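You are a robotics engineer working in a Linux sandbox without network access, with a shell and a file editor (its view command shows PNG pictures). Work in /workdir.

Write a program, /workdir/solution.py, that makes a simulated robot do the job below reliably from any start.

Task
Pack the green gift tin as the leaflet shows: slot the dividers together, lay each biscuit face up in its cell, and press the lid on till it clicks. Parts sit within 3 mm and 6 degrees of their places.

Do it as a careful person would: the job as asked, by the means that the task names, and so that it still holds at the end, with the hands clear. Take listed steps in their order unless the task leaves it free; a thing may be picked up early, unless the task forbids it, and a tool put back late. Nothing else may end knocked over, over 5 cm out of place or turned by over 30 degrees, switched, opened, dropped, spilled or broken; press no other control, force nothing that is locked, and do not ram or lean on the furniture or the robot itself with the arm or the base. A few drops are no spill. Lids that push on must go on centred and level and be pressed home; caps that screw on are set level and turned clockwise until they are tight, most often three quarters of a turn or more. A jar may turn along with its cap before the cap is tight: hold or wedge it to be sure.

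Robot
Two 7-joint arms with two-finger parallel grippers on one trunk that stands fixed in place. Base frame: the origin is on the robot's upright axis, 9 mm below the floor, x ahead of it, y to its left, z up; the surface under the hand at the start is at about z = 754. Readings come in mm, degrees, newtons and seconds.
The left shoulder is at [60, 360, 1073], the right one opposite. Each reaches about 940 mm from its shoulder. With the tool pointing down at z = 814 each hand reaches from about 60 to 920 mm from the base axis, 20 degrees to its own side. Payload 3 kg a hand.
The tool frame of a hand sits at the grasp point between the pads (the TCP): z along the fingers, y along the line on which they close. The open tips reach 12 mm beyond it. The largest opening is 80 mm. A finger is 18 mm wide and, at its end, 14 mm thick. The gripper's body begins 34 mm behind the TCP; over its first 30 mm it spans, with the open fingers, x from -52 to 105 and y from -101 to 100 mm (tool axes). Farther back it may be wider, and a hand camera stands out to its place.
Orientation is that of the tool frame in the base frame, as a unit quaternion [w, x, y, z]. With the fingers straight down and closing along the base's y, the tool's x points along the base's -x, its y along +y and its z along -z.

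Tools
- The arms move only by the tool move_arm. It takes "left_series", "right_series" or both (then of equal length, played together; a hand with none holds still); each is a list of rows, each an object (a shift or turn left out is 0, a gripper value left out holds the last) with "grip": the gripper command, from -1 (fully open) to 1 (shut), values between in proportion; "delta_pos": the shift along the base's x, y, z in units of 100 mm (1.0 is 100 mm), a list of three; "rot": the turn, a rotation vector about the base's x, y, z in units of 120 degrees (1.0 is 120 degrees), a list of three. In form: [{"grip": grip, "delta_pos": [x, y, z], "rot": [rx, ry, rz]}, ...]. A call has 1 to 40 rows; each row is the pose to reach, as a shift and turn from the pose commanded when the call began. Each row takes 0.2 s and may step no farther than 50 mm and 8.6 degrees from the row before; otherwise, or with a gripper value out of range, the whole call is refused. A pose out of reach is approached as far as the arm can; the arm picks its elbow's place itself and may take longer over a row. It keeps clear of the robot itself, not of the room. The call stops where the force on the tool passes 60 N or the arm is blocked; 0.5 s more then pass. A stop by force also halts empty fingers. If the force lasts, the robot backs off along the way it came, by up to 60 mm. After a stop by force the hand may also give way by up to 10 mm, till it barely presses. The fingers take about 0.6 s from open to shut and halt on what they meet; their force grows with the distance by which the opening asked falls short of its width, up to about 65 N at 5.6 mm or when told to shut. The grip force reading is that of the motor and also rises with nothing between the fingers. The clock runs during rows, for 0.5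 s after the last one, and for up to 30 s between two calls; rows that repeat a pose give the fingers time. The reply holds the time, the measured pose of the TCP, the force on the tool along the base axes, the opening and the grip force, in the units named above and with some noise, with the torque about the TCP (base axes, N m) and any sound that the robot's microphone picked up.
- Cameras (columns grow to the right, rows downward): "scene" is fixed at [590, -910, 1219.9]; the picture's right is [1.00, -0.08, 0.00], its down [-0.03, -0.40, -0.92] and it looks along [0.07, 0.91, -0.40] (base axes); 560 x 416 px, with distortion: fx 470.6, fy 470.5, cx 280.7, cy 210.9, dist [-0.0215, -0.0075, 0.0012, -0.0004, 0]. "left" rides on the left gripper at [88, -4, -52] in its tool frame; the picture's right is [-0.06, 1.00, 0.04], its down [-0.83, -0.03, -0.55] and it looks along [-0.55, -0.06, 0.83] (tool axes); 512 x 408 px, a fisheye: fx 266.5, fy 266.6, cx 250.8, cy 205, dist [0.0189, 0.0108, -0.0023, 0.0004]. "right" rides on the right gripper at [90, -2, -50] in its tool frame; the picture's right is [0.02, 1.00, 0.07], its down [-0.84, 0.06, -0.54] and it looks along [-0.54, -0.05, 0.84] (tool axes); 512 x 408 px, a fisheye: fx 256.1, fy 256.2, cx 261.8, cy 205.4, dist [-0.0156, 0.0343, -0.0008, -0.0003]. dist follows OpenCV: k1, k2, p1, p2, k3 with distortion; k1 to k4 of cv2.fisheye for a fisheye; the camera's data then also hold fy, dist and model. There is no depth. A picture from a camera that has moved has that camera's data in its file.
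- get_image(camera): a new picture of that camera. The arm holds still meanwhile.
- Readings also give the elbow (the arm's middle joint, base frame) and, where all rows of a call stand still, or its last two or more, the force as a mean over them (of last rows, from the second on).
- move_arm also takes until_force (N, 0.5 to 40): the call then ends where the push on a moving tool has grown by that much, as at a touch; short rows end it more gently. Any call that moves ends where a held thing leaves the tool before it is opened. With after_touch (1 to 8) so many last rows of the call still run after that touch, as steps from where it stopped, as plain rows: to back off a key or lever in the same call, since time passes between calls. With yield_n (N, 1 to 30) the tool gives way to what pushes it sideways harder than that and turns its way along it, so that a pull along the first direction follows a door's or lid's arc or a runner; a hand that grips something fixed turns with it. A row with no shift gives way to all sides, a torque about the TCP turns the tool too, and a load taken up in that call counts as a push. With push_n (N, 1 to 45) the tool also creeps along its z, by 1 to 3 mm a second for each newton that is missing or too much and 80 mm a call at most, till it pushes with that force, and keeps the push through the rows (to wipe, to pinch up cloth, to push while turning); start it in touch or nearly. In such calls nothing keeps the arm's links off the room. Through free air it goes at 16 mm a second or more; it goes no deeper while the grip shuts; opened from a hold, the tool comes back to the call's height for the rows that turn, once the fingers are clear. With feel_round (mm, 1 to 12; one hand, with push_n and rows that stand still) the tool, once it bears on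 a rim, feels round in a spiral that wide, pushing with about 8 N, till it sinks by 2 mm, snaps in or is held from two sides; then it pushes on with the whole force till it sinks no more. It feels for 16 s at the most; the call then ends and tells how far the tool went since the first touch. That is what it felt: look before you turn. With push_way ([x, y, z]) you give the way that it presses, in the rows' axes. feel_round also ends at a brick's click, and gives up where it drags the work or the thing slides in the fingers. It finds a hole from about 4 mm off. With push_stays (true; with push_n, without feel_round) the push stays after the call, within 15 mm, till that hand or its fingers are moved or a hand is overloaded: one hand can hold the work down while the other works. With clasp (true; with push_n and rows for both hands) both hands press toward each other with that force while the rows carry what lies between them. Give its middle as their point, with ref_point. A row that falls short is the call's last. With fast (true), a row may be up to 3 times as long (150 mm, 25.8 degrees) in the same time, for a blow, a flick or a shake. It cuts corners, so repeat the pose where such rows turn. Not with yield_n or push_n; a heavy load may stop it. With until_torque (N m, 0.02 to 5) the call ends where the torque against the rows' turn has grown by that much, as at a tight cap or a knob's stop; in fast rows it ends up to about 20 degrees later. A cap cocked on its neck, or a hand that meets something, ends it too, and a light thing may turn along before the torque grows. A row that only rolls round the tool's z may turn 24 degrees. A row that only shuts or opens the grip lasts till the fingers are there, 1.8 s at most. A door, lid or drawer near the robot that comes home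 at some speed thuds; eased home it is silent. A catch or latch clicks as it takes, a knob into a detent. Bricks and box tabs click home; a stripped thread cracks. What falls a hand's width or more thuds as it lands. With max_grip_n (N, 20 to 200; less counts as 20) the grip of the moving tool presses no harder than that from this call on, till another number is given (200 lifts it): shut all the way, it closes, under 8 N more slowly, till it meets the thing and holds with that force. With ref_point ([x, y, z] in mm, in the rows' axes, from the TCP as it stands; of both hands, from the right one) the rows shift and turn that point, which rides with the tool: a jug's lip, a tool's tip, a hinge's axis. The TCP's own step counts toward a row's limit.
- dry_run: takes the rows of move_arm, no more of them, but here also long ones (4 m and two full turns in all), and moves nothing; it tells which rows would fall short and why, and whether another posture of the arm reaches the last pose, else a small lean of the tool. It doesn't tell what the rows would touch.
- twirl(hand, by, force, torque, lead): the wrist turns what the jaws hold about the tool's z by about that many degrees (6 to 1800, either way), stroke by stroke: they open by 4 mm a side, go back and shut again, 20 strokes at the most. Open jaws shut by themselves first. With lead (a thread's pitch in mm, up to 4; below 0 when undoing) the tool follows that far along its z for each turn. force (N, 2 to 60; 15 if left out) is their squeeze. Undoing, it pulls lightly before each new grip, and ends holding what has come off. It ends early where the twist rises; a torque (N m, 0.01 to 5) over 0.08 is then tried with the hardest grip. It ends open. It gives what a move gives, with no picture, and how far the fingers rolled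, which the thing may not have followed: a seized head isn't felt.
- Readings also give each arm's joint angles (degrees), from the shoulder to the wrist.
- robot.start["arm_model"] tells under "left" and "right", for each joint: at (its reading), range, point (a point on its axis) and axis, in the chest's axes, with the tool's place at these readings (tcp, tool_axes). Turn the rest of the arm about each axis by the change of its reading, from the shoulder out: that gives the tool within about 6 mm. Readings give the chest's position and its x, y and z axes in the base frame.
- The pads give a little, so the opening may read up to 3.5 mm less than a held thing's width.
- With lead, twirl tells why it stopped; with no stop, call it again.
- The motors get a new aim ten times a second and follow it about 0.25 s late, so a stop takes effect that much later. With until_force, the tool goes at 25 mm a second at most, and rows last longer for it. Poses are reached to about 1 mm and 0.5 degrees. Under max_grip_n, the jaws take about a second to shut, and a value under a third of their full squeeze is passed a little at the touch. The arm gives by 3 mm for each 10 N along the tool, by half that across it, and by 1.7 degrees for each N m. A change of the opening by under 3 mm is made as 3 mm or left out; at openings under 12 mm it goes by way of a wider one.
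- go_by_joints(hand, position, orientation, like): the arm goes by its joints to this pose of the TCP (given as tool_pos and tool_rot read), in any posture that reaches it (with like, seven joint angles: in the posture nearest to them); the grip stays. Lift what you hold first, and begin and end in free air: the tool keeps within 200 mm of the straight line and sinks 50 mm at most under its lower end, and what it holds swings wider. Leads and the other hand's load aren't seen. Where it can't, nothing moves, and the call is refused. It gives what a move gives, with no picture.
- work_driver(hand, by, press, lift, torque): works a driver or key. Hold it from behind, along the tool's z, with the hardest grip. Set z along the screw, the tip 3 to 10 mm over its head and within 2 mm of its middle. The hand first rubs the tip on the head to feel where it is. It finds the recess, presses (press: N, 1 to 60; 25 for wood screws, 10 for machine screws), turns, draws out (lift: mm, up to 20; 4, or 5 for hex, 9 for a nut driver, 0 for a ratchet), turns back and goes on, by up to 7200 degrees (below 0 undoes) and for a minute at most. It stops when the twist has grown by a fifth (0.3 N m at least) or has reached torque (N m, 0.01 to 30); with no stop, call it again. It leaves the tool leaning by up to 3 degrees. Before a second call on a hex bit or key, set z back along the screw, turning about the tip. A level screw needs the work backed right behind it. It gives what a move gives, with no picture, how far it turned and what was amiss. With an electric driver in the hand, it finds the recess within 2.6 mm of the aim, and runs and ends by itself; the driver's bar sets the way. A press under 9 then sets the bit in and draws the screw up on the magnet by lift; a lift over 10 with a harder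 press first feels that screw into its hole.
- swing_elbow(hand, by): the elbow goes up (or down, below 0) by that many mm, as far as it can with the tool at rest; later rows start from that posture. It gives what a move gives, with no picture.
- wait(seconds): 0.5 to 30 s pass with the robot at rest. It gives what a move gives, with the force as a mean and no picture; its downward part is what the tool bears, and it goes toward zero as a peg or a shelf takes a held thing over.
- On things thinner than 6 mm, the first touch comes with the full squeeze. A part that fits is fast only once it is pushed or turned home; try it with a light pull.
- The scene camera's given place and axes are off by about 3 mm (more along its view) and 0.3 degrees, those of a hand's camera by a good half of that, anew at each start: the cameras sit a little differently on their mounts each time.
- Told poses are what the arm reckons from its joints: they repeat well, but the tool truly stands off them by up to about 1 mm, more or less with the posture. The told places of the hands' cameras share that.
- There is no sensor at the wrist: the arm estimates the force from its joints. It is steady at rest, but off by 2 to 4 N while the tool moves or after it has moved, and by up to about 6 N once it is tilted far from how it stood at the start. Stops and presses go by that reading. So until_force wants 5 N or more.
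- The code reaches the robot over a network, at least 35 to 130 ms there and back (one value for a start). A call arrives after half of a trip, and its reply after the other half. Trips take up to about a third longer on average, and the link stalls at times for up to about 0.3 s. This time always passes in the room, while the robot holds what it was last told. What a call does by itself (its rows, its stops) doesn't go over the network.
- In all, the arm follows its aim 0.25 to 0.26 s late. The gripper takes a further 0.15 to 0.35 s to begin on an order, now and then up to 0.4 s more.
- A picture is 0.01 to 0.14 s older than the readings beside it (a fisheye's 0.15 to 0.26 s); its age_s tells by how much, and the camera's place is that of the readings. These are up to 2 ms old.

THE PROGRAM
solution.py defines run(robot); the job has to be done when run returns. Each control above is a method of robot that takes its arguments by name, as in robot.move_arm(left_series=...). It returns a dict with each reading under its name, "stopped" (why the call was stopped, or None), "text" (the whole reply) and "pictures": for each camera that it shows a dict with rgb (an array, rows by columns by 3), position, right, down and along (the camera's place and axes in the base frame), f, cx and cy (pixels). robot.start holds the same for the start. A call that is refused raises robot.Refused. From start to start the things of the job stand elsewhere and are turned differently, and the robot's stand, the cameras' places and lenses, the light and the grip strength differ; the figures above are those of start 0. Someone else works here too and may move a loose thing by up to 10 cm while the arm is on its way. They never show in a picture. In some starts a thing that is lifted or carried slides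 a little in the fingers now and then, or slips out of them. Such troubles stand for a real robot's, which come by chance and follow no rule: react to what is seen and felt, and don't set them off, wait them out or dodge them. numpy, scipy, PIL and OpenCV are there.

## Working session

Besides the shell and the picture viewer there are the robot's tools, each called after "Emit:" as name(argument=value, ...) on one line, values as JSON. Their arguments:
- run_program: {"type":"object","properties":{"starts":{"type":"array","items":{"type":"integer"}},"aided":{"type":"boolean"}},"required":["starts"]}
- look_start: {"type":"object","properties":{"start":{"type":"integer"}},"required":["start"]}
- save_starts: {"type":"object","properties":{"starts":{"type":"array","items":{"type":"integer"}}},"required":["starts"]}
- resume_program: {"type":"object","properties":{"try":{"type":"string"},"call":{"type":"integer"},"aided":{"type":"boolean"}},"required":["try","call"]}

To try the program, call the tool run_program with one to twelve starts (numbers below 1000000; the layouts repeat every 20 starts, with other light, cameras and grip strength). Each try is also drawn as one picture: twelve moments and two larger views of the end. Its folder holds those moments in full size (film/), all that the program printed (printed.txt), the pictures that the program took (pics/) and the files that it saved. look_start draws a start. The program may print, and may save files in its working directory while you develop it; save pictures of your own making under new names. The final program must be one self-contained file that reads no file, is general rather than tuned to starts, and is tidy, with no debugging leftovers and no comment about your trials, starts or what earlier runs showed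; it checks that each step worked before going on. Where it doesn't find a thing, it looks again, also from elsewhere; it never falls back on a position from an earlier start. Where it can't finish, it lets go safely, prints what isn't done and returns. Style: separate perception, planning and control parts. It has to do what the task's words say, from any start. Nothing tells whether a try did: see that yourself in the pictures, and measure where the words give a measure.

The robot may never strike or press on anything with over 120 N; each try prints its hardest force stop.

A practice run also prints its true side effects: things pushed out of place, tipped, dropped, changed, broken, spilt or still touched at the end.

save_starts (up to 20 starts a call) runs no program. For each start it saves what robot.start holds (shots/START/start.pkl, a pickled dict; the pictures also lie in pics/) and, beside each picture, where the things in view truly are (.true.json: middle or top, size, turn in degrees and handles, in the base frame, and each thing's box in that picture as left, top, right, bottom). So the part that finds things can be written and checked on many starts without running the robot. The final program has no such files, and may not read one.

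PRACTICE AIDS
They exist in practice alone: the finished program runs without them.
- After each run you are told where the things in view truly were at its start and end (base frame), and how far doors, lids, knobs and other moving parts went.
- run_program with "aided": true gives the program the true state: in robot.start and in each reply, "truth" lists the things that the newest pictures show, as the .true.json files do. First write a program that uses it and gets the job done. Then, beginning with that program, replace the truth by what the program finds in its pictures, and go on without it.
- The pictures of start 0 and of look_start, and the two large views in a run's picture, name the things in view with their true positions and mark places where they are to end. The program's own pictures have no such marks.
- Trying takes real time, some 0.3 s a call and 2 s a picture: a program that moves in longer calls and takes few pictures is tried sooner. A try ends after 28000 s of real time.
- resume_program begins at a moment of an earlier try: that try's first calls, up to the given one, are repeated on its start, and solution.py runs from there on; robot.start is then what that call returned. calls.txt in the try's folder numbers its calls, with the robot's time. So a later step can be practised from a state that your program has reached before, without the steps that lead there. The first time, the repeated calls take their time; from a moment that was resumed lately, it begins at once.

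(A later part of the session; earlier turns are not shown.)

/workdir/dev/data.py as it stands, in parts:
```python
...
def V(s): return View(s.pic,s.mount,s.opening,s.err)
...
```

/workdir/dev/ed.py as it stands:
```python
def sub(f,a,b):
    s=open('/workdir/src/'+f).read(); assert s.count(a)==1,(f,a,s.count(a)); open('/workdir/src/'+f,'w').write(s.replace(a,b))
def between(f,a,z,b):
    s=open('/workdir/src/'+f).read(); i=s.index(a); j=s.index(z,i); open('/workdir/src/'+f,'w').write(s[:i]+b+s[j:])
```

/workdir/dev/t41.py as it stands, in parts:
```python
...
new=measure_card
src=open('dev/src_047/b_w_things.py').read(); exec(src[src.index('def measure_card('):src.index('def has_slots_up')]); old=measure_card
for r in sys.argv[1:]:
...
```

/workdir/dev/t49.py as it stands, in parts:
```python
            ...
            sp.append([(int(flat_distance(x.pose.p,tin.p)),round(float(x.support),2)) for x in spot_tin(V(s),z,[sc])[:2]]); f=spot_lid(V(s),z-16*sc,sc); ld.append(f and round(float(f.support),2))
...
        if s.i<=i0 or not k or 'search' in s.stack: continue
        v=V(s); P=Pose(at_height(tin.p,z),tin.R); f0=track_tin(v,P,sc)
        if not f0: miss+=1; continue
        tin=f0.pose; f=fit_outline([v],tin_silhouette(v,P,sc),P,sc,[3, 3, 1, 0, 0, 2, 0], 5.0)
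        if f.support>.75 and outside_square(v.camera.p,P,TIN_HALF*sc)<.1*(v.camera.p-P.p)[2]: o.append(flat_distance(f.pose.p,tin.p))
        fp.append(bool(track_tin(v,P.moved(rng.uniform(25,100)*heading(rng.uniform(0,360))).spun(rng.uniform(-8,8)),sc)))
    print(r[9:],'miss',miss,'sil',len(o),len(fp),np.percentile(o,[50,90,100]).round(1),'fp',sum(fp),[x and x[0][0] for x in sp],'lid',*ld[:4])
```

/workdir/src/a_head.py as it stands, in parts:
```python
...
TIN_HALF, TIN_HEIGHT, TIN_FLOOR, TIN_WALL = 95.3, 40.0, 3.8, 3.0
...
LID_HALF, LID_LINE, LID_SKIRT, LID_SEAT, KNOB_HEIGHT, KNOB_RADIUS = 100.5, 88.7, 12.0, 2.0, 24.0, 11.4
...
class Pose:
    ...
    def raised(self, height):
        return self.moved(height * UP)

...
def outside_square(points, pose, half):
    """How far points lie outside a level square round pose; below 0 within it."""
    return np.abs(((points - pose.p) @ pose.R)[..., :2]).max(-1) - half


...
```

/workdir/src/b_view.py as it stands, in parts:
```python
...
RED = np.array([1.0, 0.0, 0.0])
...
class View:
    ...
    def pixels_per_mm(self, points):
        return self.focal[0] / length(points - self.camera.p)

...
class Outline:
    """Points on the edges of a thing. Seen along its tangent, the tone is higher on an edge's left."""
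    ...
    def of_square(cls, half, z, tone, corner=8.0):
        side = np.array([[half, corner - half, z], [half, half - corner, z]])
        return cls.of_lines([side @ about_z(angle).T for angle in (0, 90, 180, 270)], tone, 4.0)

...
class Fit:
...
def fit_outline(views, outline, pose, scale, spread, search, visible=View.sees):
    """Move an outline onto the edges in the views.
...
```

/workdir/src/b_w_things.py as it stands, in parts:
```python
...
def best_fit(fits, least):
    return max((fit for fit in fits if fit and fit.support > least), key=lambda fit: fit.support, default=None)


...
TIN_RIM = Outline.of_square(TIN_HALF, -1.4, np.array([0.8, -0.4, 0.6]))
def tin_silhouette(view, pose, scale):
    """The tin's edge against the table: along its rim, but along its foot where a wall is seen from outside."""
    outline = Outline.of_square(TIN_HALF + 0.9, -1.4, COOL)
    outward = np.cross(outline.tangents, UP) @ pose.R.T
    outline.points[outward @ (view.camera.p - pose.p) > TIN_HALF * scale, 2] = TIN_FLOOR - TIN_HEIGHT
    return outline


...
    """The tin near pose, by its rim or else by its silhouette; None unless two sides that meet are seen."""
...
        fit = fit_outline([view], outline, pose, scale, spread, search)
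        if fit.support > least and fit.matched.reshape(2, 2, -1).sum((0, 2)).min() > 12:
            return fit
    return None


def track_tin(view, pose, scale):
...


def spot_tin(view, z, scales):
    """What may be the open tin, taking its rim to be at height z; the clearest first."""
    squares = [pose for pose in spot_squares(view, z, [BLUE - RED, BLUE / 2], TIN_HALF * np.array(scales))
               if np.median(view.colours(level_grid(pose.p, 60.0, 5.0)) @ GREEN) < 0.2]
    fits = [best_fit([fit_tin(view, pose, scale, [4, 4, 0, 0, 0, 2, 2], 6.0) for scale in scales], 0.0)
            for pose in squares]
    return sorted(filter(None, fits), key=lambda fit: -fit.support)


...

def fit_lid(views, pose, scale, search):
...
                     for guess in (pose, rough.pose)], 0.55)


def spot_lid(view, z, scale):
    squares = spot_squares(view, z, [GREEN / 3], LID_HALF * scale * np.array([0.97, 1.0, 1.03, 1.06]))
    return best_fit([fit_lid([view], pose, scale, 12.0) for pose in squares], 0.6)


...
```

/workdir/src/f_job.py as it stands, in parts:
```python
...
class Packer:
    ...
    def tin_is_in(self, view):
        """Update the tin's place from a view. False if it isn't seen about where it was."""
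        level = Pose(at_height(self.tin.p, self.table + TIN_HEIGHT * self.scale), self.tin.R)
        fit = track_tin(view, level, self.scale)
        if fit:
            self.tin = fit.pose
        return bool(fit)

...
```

```bash
cd /workdir && python3 - <<'E'
exec(open('dev/ed.py').read())
between('b_w_things.py','def fit_tin(','def spot_tin(','''def fit_tin(view, pose, scale, spread, search, by_silhouette=True):
    """The tin near pose, by its rim or else by its silhouette; None unless two sides that meet are seen."""
    for outline, least in [(TIN_RIM, 0.6), (tin_silhouette(view, pose, scale), 0.75)][:1 + by_silhouette]:
        fit = fit_outline([view], outline, pose, scale, spread, search)
        if fit.support > least and fit.matched.reshape(2, 2, -1).sum((0, 2)).min() > 12:
            return fit
    return None


def track_tin(view, pose, scale):
    """The tin, if it stands within a few mm of pose; or None. Its silhouette is exact only from above."""
    from_above = bool(outside_square(view.camera.p, pose, TIN_HALF * scale) < 0.1 * (view.camera.p - pose.p)[2])
    return fit_tin(view, pose, scale, [3, 3, 1, 0, 0, 2, 0], 5.0, from_above)


''')
sub('f_job.py','fit = fit_tin(view, level, self.scale, [3, 3, 1, 0, 0, 2, 0], 5.0)','fit = track_tin(view, level, self.scale)')
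between('b_w_things.py','LID_OUTER_BORDER = ','def spot_lid(','''def fit_lid(views, pose, scale, search):
    """The lid near pose, by the gold line round its top, which blur widens; or None."""
    half_width = np.hypot(0.9, 1.0 / views[0].pixels_per_mm(pose.p))
    outer, inner = (Outline.of_square(LID_LINE + sign * half_width, 0.0, sign * RED) for sign in (1, -1))
    rough = fit_outline(views, outer, pose, scale, [8, 8, 10, 4, 4, 4, 0], search)
    return best_fit([fit_outline(views, outer + inner, guess, scale, [3, 3, 3, 3, 3, 3, 0], 1.5)
                     for guess in (pose, rough.pose)], 0.55)


''')
s=open('dev/t49.py').read().replace("fit_tin(v,P,sc,[3, 3, 1, 0, 0, 2, 0], 5.0)","track_tin(v,P,sc)").replace("fit_tin(v,P.moved","track_tin(v,P.moved").replace("(-8,8)),sc,[3, 3, 1, 0, 0, 2, 0], 5.0)","(-8,8)),sc)").replace("if f.support>.7:","if f.support>.75 and outside_square(v.camera.p,P,TIN_HALF*sc)<.1*(v.camera.p-P.p)[2]:").replace(",*sp,",",[x and x[0][0] for x in sp],")
s=s.replace("        if s.i<=i0","""        if 'view_lid<w<press' in s.stack: ld.append('p%.2f'%(fit_lid([V(s)],tin.raised(2),sc,10.) or Fit(0,0,np.ones(1),np.zeros(1))).support)
        if s.i<=i0""").replace("*ld)","*ld[:4])")
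open('dev/t49.py','w').write(s)
E
grep -n "The lid. Its frame" -A4 src/b_w_things.py
ls runs | grep -E '^0(47_start429|51|52)' | OMP_NUM_THREADS=1 xargs -P8 -n1 python3 dev/t49.py 2>&1 | sort -u | tr -d "',"
```

```text
111:# The lid. Its frame is at the middle of its top, under the knob.
112-
113-def fit_lid(views, pose, scale, search):
114-    """The lid near pose, by the gold line round its top, which blur widens; or None."""
115-    half_width = np.hypot(0.9, 1.0 / views[0].pixels_per_mm(pose.p))
429 miss 0 sil 21 28 [0.2 0.8 1.1] fp 0 [0 4] lid 1.0 p1.00 p1.00
600 miss 0 sil 20 27 [0.2 1.2 2.4] fp 2 [2 0] lid 1.0 p1.00 p1.00
601 miss 0 sil 21 28 [0.2 0.5 0.8] fp 0 [1 []] lid 1.0 p1.00 p1.00
602 miss 1 sil 31 35 [0.4 0.9 3. ] fp 1 [3 1] lid 1.0 p1.00 p1.00
603 miss 0 sil 28 33 [0.2 0.8 1.9] fp 0 [2 []] lid 1.0 p1.00 p1.00
604 miss 0 sil 36 55 [0.2 1.2 1.8] fp 0 [3 1 1] lid None 1.0 p1.00 p1.00
605 miss 2 sil 42 46 [0.4 1.1 2.1] fp 0 [2 5] lid 0.98 p1.00 p1.00
606 miss 0 sil 20 28 [0.1 0.6 3.2] fp 0 [2 2 3] lid 1.0 p1.00 p1.00
607 miss 0 sil 30 34 [0.3 1.1 3.5] fp 1 [0 []] lid 1.0 p1.00 p1.00
608 miss 0 sil 20 27 [0.2 0.5 3.6] fp 0 [2 2] lid 1.0 p1.00 p1.00
609 miss 0 sil 22 31 [0.2 0.8 1.6] fp 0 [0 2] lid 1.0 p1.00 p1.00
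610 miss 0 sil 35 43 [0.3 1.3 1.8] fp 0 [5 3] lid 1.0 p1.00 p1.00
611 miss 1 sil 27 28 [0.2 2.5 2.7] fp 2 [2 2 0] lid 0.96 0.99 p0.99 p1.00
612 miss 0 sil 36 42 [0.4 1.8 3.2] fp 2 [10 4] lid 1.0 p1.00 p1.00
613 miss 1 sil 24 27 [0.3 1.2 2.5] fp 1 [2 1] lid 1.0 p1.00 p1.00
614 miss 0 sil 17 20 [0.2 0.9 1.4] fp 1 [0] lid
615 miss 0 sil 23 30 [0.3 1.2 2.4] fp 1 [1 0] lid 1.0 p1.00 p1.00
616 miss 0 sil 28 33 [0.1 1.2 3.1] fp 0 [2 5] lid 1.0 p1.00 p1.00
617 miss 1 sil 26 31 [0.2 1.3 3. ] fp 1 [4 0 1] lid 1.0 1.0 p0.91 p0.96
618 miss 0 sil 40 47 [0.2 1.5 3.2] fp 2 [6 []] lid 1.0 p1.00 p1.00 p1.00
619 miss 1 sil 22 27 [0.2 1.3 3.1] fp 1 [4 1] lid 1.0 p1.00 p1.00
624 miss 0 sil 25 45 [0.3 1.  1.7] fp 1 [4 2] lid 0.83 p1.00 p1.00
637 miss 0 sil 24 31 [0.3 0.9 2.4] fp 0 [1 1] lid 1.0 p1.00 p1.00
645 miss 1 sil 25 28 [0.3 1.6 2.6] fp 1 [3 2] lid 0.88 p1.00 p1.00
660 miss 0 sil 42 55 [0.1 0.8 2.2] fp 2 [2 2 1] lid 0.98 p1.00 p1.00
```

```bash
cd /workdir && ls src dev runs | head -150 && wc -l src/*.py && cat build.sh
```

```text
dev:
aided.py
allgrips.py
armmodel.py
base.py
bias.py
c.py
calls.py
cam.py
chk.py
data.py
ed.py
ex1.py
ex10.py
ex11.py
ex12.py
ex13.py
ex14.py
ex15.py
ex16.py
ex17.py
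ex18.py
ex19.py
ex2.py
ex20.py
ex21.py
ex22.py
ex3.py
ex30.py
ex31.py
ex32.py
ex4.py
ex5.py
ex6.py
ex7.py
ex8.py
ex9.py
g.py
g2.py
g3.py
g4.py
g5.py
g6.py
g7.py
g8.py
give.py
grips.pkl
kinds.pkl
m1.py
mine.py
mk_bis.py
montage.py
plot.py
rec.py
rel.py
sc.pkl
sheet.py
src_047
src_050
t1.py
t10.py
t11.py
t12.py
t13.py
t14.py
t15.py
t16.py
t17.py
t2.py
t3.py
t4.py
t40.py
t41.py
t42.py
t43.py
t44.py
t45.py
t46.py
t47.py
t48.py
t49.py
t5.py
t6.py
t7.py
t8.py
t9.py
t_at.py
t_cal.py
t_cards.py
t_cell.py
t_hand.py
t_scal.py
t_spot.py
truth.py

runs:
002_start1
003_start0
004_start0
005_start7
007_start6
008_start6
009_start18
009_start6
010_start6
011_start6
012_start100
012_start101
012_start102
012_start103
012_start104
012_start105
012_start107
012_start108
012_start109
012_start110
013_start111
013_start112
013_start113
013_start114
013_start115
013_start116
013_start117
013_start119
014_start203
014_start204
015_start112
015_start204
016_start112
017_start101
017_start112
017_start204
017_start6
018_start102
018_start107
018_start112
018_start116
018_start204
018_start6
019_start102
019_start107
019_start112
019_start6
020_start200
020_start205
020_start210
020_start212
021_start109
021_start112
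021_start116
  155 src/a_head.py
  169 src/b_view.py
  379 src/b_w_things.py
   73 src/c_reach.py
  147 src/d_plan.py
  138 src/e_arm.py
  511 src/f_job.py
 1572 total
#!/bin/bash
cd /workdir; cat src/[a-f]_*.py "$@" > solution.py; python3 -c "import solution" && wc -l solution.py
```

```bash
cd /workdir && cat src/f_job.py
```

```text
# ---------------------------------------------------------------------------------------------
# The job
# ---------------------------------------------------------------------------------------------

AHEAD, LEFT, RIGHT = (660.0, 30.0), (600.0, 330.0), (640.0, -260.0)
VANTAGES = [AHEAD, LEFT, RIGHT, (720.0, 380.0), (700.0, 200.0), (700.0, -120.0), (700.0, -400.0),
            (480.0, 380.0), (480.0, 0.0), (480.0, -380.0)]
TRIES = 4
GOOD_ENOUGH = 0.77  # The share of the tolerance that a biscuit may be seen to use.


class Packer:
    """Packs the tin step by step, and looks at the table anew after any step that went wrong."""

    def __init__(self, robot):
        self.robot = robot
        self.arms = {side: Arm(robot, side) for side in ("left", "right")}
        self.arm = self.arms["left"]
        self.table, self.scale = ROUGH_TABLE_HEIGHT, 1.0
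        self.tin, self.cards, self.biscuits, self.tray_rim = None, [], [], np.zeros((0, 3))
        self.served, self.in_cells = set(), {}
        self.needs, self.keep_off = [], []
        self.mishap_at, self.clicked = None, False

    def run(self):
        steps = [("find the tin", self.find_tin), ("bring the tin within reach", self.prepare)]
        steps += [(f"slot in divider {number + 1}", partial(self.slot_card, number)) for number in range(4)]
        steps += [(f"lay the {kind} biscuit in cell {cell}", partial(self.lay_biscuit, cell))
                  for cell, kind in CELLS.items()]
        steps += [("set the lid on", self.set_lid_on), ("press the lid home", self.press_lid_home)]
        for number, (name, step) in enumerate(steps):
            if not any(self.attempt(name, step) for _ in range(TRIES)):
                print("Not done: " + "; ".join(name for name, _ in steps[number:]) + ".")
                return
        print("The tin is packed and its lid has clicked shut.")

    def attempt(self, name, step):
        try:
            step()
            return True
        except Exception as trouble:
            print(f"Could not {name}: {trouble}.")
            self.mishap_at = self.arm.pose.p
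            with suppress(Trouble, self.robot.Refused):
                self.let_go()
            return False

    def let_go(self):
        """Set down what the hand holds, if possible where it came from, and lift the hand clear."""
        arm, origin = self.arm, self.arm.taken_from
        if origin:
            if not arm.is_at(origin, 3.0):
                with suppress(Trouble):
                    self.go(origin.raised(25.0))
                arm.lower(arm.aim.raised(origin.p[2] - arm.aim.p[2]))
            arm.release()
        arm.move(arm.aim.raised(max(0.0, self.clear_height + 30.0 - arm.aim.p[2])))

    # Moving and looking. One arm works at a time, while the other rests at its side.

    @property
    def clear_height(self):
        return self.table + TIN_HEIGHT * self.scale + 58.0

    def go(self, goal, opening=None):
        for other in self.arms.values():
            if other is not self.arm and not other.is_at(other.rest, 10.0):
                other.travel(other.rest, self.clear_height, WIDE_OPEN)
        self.arm.travel(goal, self.clear_height, opening)

    def nearest_arm(self, point):
        return min(self.arms.values(), key=lambda arm: flat_distance(point, arm.reach.shoulder))

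    def outward(self, point):
        return bearing(point - self.arm.reach.shoulder)

    def look_at(self, target, distance, yaws=ALL_ROUND, slant=0.0):
        hand = plan_look(self.arm.reach, self.arm.mount.p, target, distance, yaws, slant)
        self.go(hand, None if self.arm.taken_from else WIDE_OPEN)
        return self.arm.look()

    def look_from_two_sides(self, target):
        return [self.look_at(target, 220.0, [self.outward(target) + veer], 25.0) for veer in (-45.0, 45.0)]

    def look_twice(self, arm, target):
        """Two views of target from either side, between which the hand doesn't turn."""
        self.arm, views = arm, []
        hand = plan_look(arm.reach, arm.mount.p, target, 200.0, [self.outward(target)], CLEAR_SLANT)
        for aside in (-110.0, 110.0):
            self.go(arm.reach.drawn_in(hand.along([0.0, aside, 0.0]), 12.0), WIDE_OPEN)
            views.append(arm.look())
        return views

    def search(self, near):
        """Views of the table from one place after another, beginning near a point."""
        near = at_height(np.clip(near[:2], np.min(VANTAGES, 0), np.max(VANTAGES, 0)), self.table)
        for place in sorted({tuple(near[:2]), *VANTAGES}, key=lambda place: length(near[:2] - place)):
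            place = at_height(place, self.table)
            if not self.arm.taken_from:
                self.arm = self.nearest_arm(place)
            yield self.look_at(place, 400.0, [0.0])

    def plan(self, *task):
        return plan_carry({side: arm.reach for side, arm in self.arms.items()}, self.arm.side, *task)

    def choose(self, carry):
        require(np.isfinite(carry.cost), "no arm reaches it")
        self.arm = self.arms[carry.side]
        return carry

    def take(self, hand, thickness, force=200):
        self.arm.move(hand.raised(self.arm.aim.p[2] - hand.p[2]))
        require(self.arm.lower(hand), "the fingers met something on their way down")
        self.arm.clamp(thickness, force)

    # The tin.

    def find_tin(self):
        spot = partial(spot_tin, z=self.table + TIN_HEIGHT, scales=np.arange(0.86, 1.15, 0.04))
        for glimpses in filter(None, map(spot, self.search(AHEAD))):
            views = [self.look_at(glimpses[0].pose.p, 280.0)]
            sightings = spot(views[0])
            if not sightings:
                continue
            middle = sightings[0].pose.p
            views += [self.look_at(middle, 170.0, [self.outward(middle) + veer], 27.0) for veer in (-80.0, 80.0, 0.0)]
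            fit = measure_tin(views, sightings)
            if fit:
                arms = sorted(self.arms.values(), key=lambda arm: arm is not self.arm)
                fit = gauge_tin(views, [self.look_twice(arm, fit.pose.p) for arm in arms], fit)
                self.tin, self.scale = Pose(fit.pose.p, about_z(wrap(fit.pose.yaw, 90.0))), fit.scale
                self.table, self.mishap_at = self.tin.p[2] - TIN_HEIGHT * self.scale, None
                return
        raise Trouble("it is nowhere to be seen")

    def tin_is_in(self, view):
        """Update the tin's place from a view. False if it isn't seen about where it was."""
        level = Pose(at_height(self.tin.p, self.table + TIN_HEIGHT * self.scale), self.tin.R)
        fit = track_tin(view, level, self.scale)
        if fit:
            self.tin = fit.pose
        return bool(fit)

    def view_tin(self):
        """A view of the whole tin from above, wherever it stands now."""
        others = self.search(self.tin.p)
        while not self.tin_is_in(view := self.look_at(self.tin.p, 230.0)):
            sightings = next(filter(None, (spot_tin(other, self.tin.p[2], [self.scale]) for other in others)), None)
            pose = require(sightings, "the tin is nowhere to be seen")[0].pose
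            self.tin = Pose(pose.p, about_z(wrap(pose.yaw, 90.0, self.tin.yaw)))
        return view

    def prepare(self):
        self.find_biscuits(RIGHT)
        self.cards = require(next(self.card_sightings(LEFT), None), "no dividers are to be seen")
        rack, tray = self.cards[0].p, np.mean([biscuit.pose.p for biscuit in self.biscuits], 0)
        self.needs = [(self.nearest_arm(rack).reach, 42.0), (self.nearest_arm(tray).reach, 0.0)]
        self.keep_off = [(card.along([end * CARD_HALF * self.scale, 0, 0]).p, 45.0)
                         for card in self.cards[:4] for end in (1, -1)]
        self.keep_off += [(biscuit.pose.p, 65.0) for biscuit in self.biscuits]
        self.take_stock()
        self.pull_tin_in()

    def take_stock(self):
        """After a mishap, find the tin anew and forget where the loose parts were. Gives the mishap's place."""
        place = self.mishap_at
        if place is not None:
            self.cards, self.biscuits, self.arm = [], [], self.nearest_arm(self.tin.p)
            self.inspect_cells()
            self.pull_tin_in()
        self.mishap_at = None
        return place

    def pull_tin_in(self):
        """Slide the tin nearer by its wall, if an arm could not work over all of it."""
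        if all(reach.slack(hand_pose(self.tin.p, 0.0)) > slack - 10.0 for reach, slack in self.needs):
            return
        shift = plan_pull(self.tin, self.scale, self.needs, self.keep_off)
        facing = wrap(0.0, 90.0, bearing(shift) - self.tin.yaw) - 90.0

        def wall():
            return self.tin.spun(facing).along([0.0, TIN_HALF * self.scale, 0.0])

        carry = self.choose(self.plan(wall(), wall().moved(shift), 360.0, edge_grasps(10.0)))
        self.view_tin()
        self.go((wall() * carry.grasp).raised(22.0), 24.0)
        require(self.tin_is_in(self.arm.look()), "it has moved")
        self.take(wall() * carry.grasp, TIN_WALL, 30)
        self.arm.taken_from = None
        try:
            self.arm.move(self.arm.aim.moved(shift), step=10.0)
        finally:
            self.arm.open_to(24.0)
        self.tin = self.tin.moved(shift)
        self.view_tin()

    # The dividers.

    def card_sightings(self, near):
        for view in self.search(near):
            cards = [card for card in spot_cards(view, self.table + RACK_TOP * self.scale, self.scale)
                     if outside_square(card.p, self.tin, TIN_HALF * self.scale) > 35.0]
            if cards:
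                yield cards[:6]

    def beside(self, card):
        return self.look_at(card.p, 165.0, [wrap(card.yaw + 90.0, 180.0, self.outward(card.p))], 27.0)

    def find_card(self, slots_up):
        """A card in the rack that stands the right way up."""
        sightings = self.card_sightings(LEFT)
        while True:
            for guess in sorted(self.cards[:4], key=lambda card: card.p[0]) + self.cards[4:]:
                self.arm = self.nearest_arm(guess.p)
                view = self.beside(guess)
                out_of_groove, _ = view.slide(guess, guess.p[2] + RACK_GROOVE * self.scale)
                fit = fit_whole_card(view, guess, self.scale) or fit_whole_card(view, out_of_groove, self.scale)
                if fit and has_slots_up(view, fit.pose, self.scale) == slots_up:
                    self.cards = [card for card in self.cards if card is not guess]
                    return fit.pose
            self.cards = require(next(sightings, None), "none is to be seen standing the right way up")

    def card_over_seat(self, number):
        """The card that stands in, over or beside a seat, or None."""
        seat = card_seat(self.tin, self.scale, number)
        top = self.look_at(seat.p, 165.0, [wrap(seat.yaw, 180.0, self.outward(seat.p))], CLEAR_SLANT)
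        side = self.beside(seat)
        require(self.tin_is_in(side), "the tin has moved")
        return measure_card(top, side, card_seat(self.tin, self.scale, number), self.scale)

    def is_seated(self, card, number):
        if not card:
            return False
        ends = self.scale * CARD_HALF * np.array([[1.0, 0, 0], [-1.0, 0, 0]])
        _, aside, above = (card_seat(self.tin, self.scale, number).inverse() * card).apply(ends).T
        return max(*np.abs(aside), *above) < TOLERANCE

    def slot_card(self, number):
        card = fallen = None
        if self.take_stock() is not None:
            card = self.card_over_seat(number)
            if self.is_seated(card, number):
                return
            fallen = self.find_fallen_card(slots_up=number < 2)
        if fallen:
            self.insert_card(number, self.stand_up(fallen, number))
        else:
            self.insert_card(number, self.fetch_card(card or self.find_card(slots_up=number < 2), number))
        self.arm.release()
        require(self.is_seated(self.card_over_seat(number), number), "it doesn't sit right")

    def fetch_card(self, card, number):
        carry = self.choose(self.plan(card, card_seat(self.tin, self.scale, number), 180.0, edge_grasps(15.0)))
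        self.go((card * carry.grasp).raised(28.0), 18.0)
        fit = require(fit_card(self.arm.look(), card, self.scale, [0, 3, 0, 0, 0, 2, 0], 5.0), "it has moved")
        self.take(fit.pose * carry.grasp, CARD_THICKNESS)
        return carry

    def find_fallen_card(self, slots_up):
        """A card that lies on its face somewhere along the way from the rack into the tin, or None."""
        heights = self.table + self.scale * np.array([4.0, 22.0, 40.0])
        for view in islice(self.search((self.tin.p[:2] + LEFT) / 2), 3):
            for z in heights:
                for guess in spot_cards(view, z, self.scale, CARD_HEIGHT * self.scale)[:4]:
                    rough = fit_fallen_card([view], [guess], -np.inf, self.scale)
                    views = rough and self.look_from_two_sides(guess.p)
                    guesses = rough and [view.slide(rough.pose.levelled(), height)[0] for height in heights]
                    fit = rough and fit_fallen_card([view, *views], guesses, self.table, self.scale)
                    if fit:
                        return turned_for_slots(views, fit.pose, self.scale, slots_up)
        return None

    def stand_up(self, fallen, number):
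        """Pick a fallen card up by its edges and pass it to the other hand. Gives that hand's carry."""
        width, reaches = CARD_HEIGHT * self.scale, {side: arm.reach for side, arm in self.arms.items()}
        for plan in plan_handovers(reaches, fallen, self.tin, self.scale, number)[:4]:
            hand, giver = fallen * self.choose(plan).grasp, self.arm
            self.go(hand.raised(45.0), width + 6.0)
            if giver.lower(hand) or giver.pose.p[2] < hand.p[2] + 6.0:
                break
        else:
            raise Trouble("the fingers find no room beside it")
        giver.clamp(width, WEAKEST_GRIP)
        giver.move(giver.aim.raised(45.0), step=8.0)
        giver.move(giver.aim.raised(plan.meeting.p[2] - giver.aim.p[2]))
        self.go(plan.meeting * plan.grasp)
        taker = self.arms[plan.carry.side]
        hand = giver.pose * giver.taken_from.inverse() * fallen * top_of_fallen(self.scale) * plan.carry.grasp
        taker.travel(hand.along(-90.0 * UP), self.clear_height, 22.0)
        taker.move(hand, step=10.0)
        try:
            taker.clamp(CARD_THICKNESS)
        finally:
            taker.taken_from = None
        self.arm = taker
        taker.taken_from = card_seat(self.tin, self.scale, number).spun(plan.carry.spin) * plan.carry.grasp
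        giver.release()
        giver.move(giver.aim.along(-90.0 * UP), step=15.0)
        return plan.carry

    def insert_card(self, number, carry):
        entry = (TIN_HEIGHT - TIN_FLOOR) * self.scale

        def line(offset=(0.0, 0.0)):
            return card_seat(self.tin, self.scale, number).spun(carry.spin).along([*offset, 0.0]) * carry.grasp

        def limit(height):
            return 8.0 if height > entry - 4.0 else 14.0 if height < 1.0 else 22.0

        for offset in ((0.0, 0.0), (2.5, 0.0), (-2.5, 0.0), (0.0, 1.5), (0.0, -1.5)):
            start = self.arm.aim
            self.arm.move(start.raised(20.0), step=8.0)
            self.go(line().raised(entry + 18.0))
            if not self.tin_is_in(self.arm.look()):
                if outside_square(start.p, self.tin, TIN_HALF * self.scale) < 0:
                    self.arm.taken_from = start
                    raise Trouble("the tin clings to it")
                self.view_tin()
                self.go(line().raised(entry + 18.0))
            self.arm.move(line(offset).raised(entry + 8.0))
            require(self.arm.is_at(line(offset).raised(entry + 8.0), 2.5), "the hand can't get over its seat")
            if self.arm.press(line(offset), limit, 3.5) < entry - 10.0:
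                return
        raise Trouble("it jams")

    # The biscuits.

    def find_biscuits(self, near):
        """Search until all the biscuits that are not yet in cells are known."""
        self.biscuits, rims = [], []
        for view in self.search(near):
            self.arm.move(self.arm.reach.drawn_in(self.arm.aim.moved(self.arm.reach.shoulder * [0, -0.22, 0]), 10.0))
            for biscuit in spot_biscuits([view, self.arm.look()], self.table, self.scale):
                top = biscuit.pose.p
                in_tin = outside_square(top, self.tin, TIN_HALF * self.scale) < 0 and top[2] < self.tin.p[2] + 2.0
                in_reach = self.nearest_arm(top).reach.slack(hand_pose(top, 0.0)) > -85.0
                if in_reach and not in_tin and all(flat_distance(top, other.pose.p) > 15.0 for other in self.biscuits):
                    self.biscuits.append(biscuit)
            if self.biscuits:
                rims.append(spot_tray_rim(view, self.biscuits, self.table, self.scale))
            if len(self.biscuits) + len(self.in_cells) >= len(CELLS):
                break
        require(self.biscuits, "no biscuit is to be seen lying face up")
        self.tray_rim = np.vstack(rims)
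        surplus = Counter(each.kind for each in (*self.biscuits, *self.in_cells.values())) - Counter(CELLS.values())
        self.biscuits = [self.seen_close_up(each) if each.kind in surplus else each for each in self.biscuits]

    def seen_close_up(self, guess):
        self.arm = self.nearest_arm(guess.pose.p)
        return biscuit_at(self.look_at(guess.pose.p, 165.0), guess.pose.levelled(), self.scale, 8.0) or guess

    def biscuit_in(self, cell, view):
        """The biscuit that a view shows in a cell, in the frame of its seat; or None."""
        seat = biscuit_seat(self.tin, self.scale, cell)
        biscuit = biscuit_at(view, seat, self.scale, 14.0)
        return biscuit and Biscuit(biscuit.kind, seat.inverse() * biscuit.pose)

    def look_into(self, cell):
        """The biscuit in a cell, judged from three sides, since glare can mislead in one view; or None."""
        middle, sightings = biscuit_seat(self.tin, self.scale, cell).p, []
        for veer in (-85.0, 0.0, 85.0):
            view = self.look_at(middle, 190.0, [self.outward(middle) + veer], 12.0)
            if self.tin_is_in(view):
                sightings += filter(None, [self.biscuit_in(cell, view)])
        return most_typical(sightings)

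    def inspect_cells(self):
        view = self.view_tin()
        found = {cell: self.biscuit_in(cell, view) for cell in CELLS}
        for cell in self.served:
            if not found[cell] or found[cell].kind != CELLS[cell] or tolerance_used(found[cell]) > GOOD_ENOUGH:
                found[cell] = self.look_into(cell)
        self.in_cells = {cell: biscuit for cell, biscuit in found.items() if biscuit}

    def lay_biscuit(self, cell):
        mishap = self.take_stock()
        if cell not in self.in_cells:
            if not any(biscuit.kind == CELLS[cell] for biscuit in self.biscuits):
                self.find_biscuits(RIGHT if mishap is None else mishap)
            self.deliver_biscuit(*self.fetch_biscuit(cell), cell)
            self.inspect_cells()
        self.centre_biscuit(cell)

    def fetch_biscuit(self, cell):
        """Pick up the handiest biscuit for a cell. Gives it as it lies in the hand's frame, and its carry."""
        width, kind = 2 * BISCUIT_RADIUS * self.scale, CELLS[cell]
        spacing, pinch = HOLDS[kind]
        seat, options = biscuit_seat(self.tin, self.scale, cell), grasps(11.0 * self.scale, np.arange(0, 360, spacing))

        def plan(biscuit):
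            face = biscuit.pose.levelled()
            neighbours = [other.pose.p for other in self.biscuits if other is not biscuit]
            rim = self.tray_rim[flat_distance(self.tray_rim, biscuit.pose.p) < 55.0]
            costs = crowding(face * options, width + 9.0, neighbours, rim, self.tin, self.scale)
            on_tin = outside_square(biscuit.pose.p, self.tin, TIN_HALF * self.scale) < width / 2
            return biscuit, self.plan(face, seat, SYMMETRY[kind], options, costs - 1e3 * on_tin)

        plans = require([plan(biscuit) for biscuit in self.biscuits if biscuit.kind == kind], "none lies face up")
        guess, carry = min(plans, key=lambda pair: pair[1].cost)
        biscuit = self.approach_biscuit(guess, self.choose(carry).grasp, width + 9.0)
        arm, face = self.arm, biscuit.pose.levelled()
        detours = length(rotvec_of((face * options).R @ arm.aim.R.T))
        carry = self.choose(plan_carry({arm.side: arm.reach}, arm.side, face, seat, SYMMETRY[kind], options, detours))
        hand = biscuit.lie * carry.grasp
        arm.move(hand.raised(18.0))
        if not arm.lower(hand):
            require(arm.pose.p[2] < hand.p[2] + 6.0, "the fingers met something on their way down")
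            arm.move(arm.pose.raised(0.7))
        arm.cradle(width - pinch)
        self.served.add(cell)
        self.biscuits = [other for other in self.biscuits if other is not guess]
        held = arm.pose.inverse() * biscuit.lie
        return Biscuit(kind, Pose(held.p * [1, 0, 1], held.R)), carry

    def approach_biscuit(self, guess, grasp, opening):
        """Come down over a biscuit, and measure it from two views on the way."""
        hand = guess.pose.levelled() * grasp
        self.go(hand.raised(130.0), opening)
        above = self.arm.look()
        self.arm.move(hand.raised(32.0))
        biscuit = find_biscuit([self.arm.look(), above], guess.lie, self.scale, 4.0)
        require(biscuit and biscuit.kind == guess.kind, "it has moved")
        return biscuit

    def deliver_biscuit(self, held, carry, cell):
        """Lower a biscuit into its cell as far as the fingers can go, and let go of it."""
        def release_pose(hand, face):
            goal = delivering(hand, face, biscuit_seat(self.tin, self.scale, cell).spun(carry.spin))
            return goal.raised(self.tin.p[2] + 3.0 - goal.apply(fingertips(self.arm.opening))[:, 2].min())

        self.go(release_pose(carry.grasp, carry.grasp * held.pose).raised(40.0))
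        view = self.arm.look()
        face = carry.grasp * track_held_biscuit(view, held, self.scale)
        if not self.tin_is_in(view):
            self.view_tin()
            self.go(release_pose(carry.grasp, face).raised(40.0))
        goal = release_pose(carry.grasp, face)
        self.arm.move(goal.raised(10.0))
        require(self.arm.lower(goal), "something is in the way over the cell")
        self.arm.release()

    def centre_biscuit(self, cell):
        """Check the biscuit in a cell, and slide it to its seat under the fingertips if it is off."""
        for nudges in range(5):
            biscuit = self.in_cells.get(cell)
            require(biscuit and biscuit.kind == CELLS[cell], f"it doesn't lie face up in cell {cell}")
            if tolerance_used(biscuit) < GOOD_ENOUGH + 0.04 * nudges:
                return
            face, touches = (biscuit_seat(self.tin, self.scale, cell) * biscuit.pose).levelled(), grasps(0.0)
            hand = face * self.choose(self.plan(face, face, 360.0, touches, 2.0 * touches.lean)).grasp
            self.go(hand.raised(45.0), 16.0 * self.scale)
            self.arm.move(hand.raised(4.5), step=10.0)
            shift, spin = misplacement(biscuit)
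            self.arm.rub(self.tin.R @ shift, spin)
            self.inspect_cells()
        raise Trouble(f"it lies off the middle of cell {cell}")

    # The lid.

    def view_lid(self, guess):
        return fit_lid(self.look_from_two_sides(guess.p), guess, self.scale, 10.0)

    def find_lid(self, near):
        for view in self.search(near):
            rough = spot_lid(view, self.table + 2 * LID_SKIRT * self.scale, self.scale)
            fit = rough and self.view_lid(rough.pose)
            if fit:
                return fit.pose
        raise Trouble("it is nowhere to be seen")

    def set_lid_on(self):
        mishap = self.take_stock()
        lid = self.find_lid(LEFT if mishap is None else mishap)
        carry = self.choose(self.plan(lid, self.tin, 90.0, grasps(14.0 - KNOB_HEIGHT * self.scale)))
        self.inspect_cells()
        for cell in CELLS:
            self.centre_biscuit(cell)
        self.choose(carry)
        self.go((lid * carry.grasp).raised(45.0), 50.0)
        fit = fit_lid([self.arm.look()], lid, self.scale, 4.0)
        require(fit and length(fit.pose.p - lid.p) < 6.0, "it has moved")
        self.take(fit.pose * carry.grasp, 2 * KNOB_RADIUS * self.scale)
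        seat = self.tin.raised(LID_SEAT * self.scale).spun(carry.spin)
        self.go((seat * carry.grasp).raised(30.0))
        view = self.arm.look()
        held = fit_lid([view], view.hand * carry.grasp.inverse(), self.scale, 8.0)
        line = seat * require(held, "it has shifted in the fingers").pose.inverse() * view.hand
        self.arm.move(line.raised(LID_SKIRT + 6.0))
        height = self.arm.press(line, lambda height: 8.0 if height > 7.5 else LID_FORCE, 3.5, CLICK)
        require(height < 7.5, "it doesn't go over the rim")
        self.clicked = CLICK in self.arm.heard
        self.arm.release()

    def press_lid_home(self):
        """Press with shut fingers, first on the knob and then round it, until the lid has clicked and lies level."""
        seat = self.tin.raised(LID_SEAT * self.scale)
        for spot in [KNOB_HEIGHT * UP, *(80.0 * heading(np.arange(45.0, 360.0, 90.0)))]:
            lid = require(self.view_lid(seat), "it isn't to be seen on the tin").pose
            if self.clicked and lid.lean < 1.2 and lid.p[2] < seat.p[2] + TOLERANCE:
                return
            place = lid.along(self.scale * spot).levelled()
            hand = place * self.choose(self.plan(place, place, 360.0, grasps(0.0))).grasp
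            self.go(hand.raised(8.0), 0.0)
            self.arm.press(hand, lambda height: LID_FORCE, 3.5, CLICK)
            self.clicked |= CLICK in self.arm.heard
        raise Trouble("it doesn't click shut")


def run(robot):
    Packer(robot).run()
```

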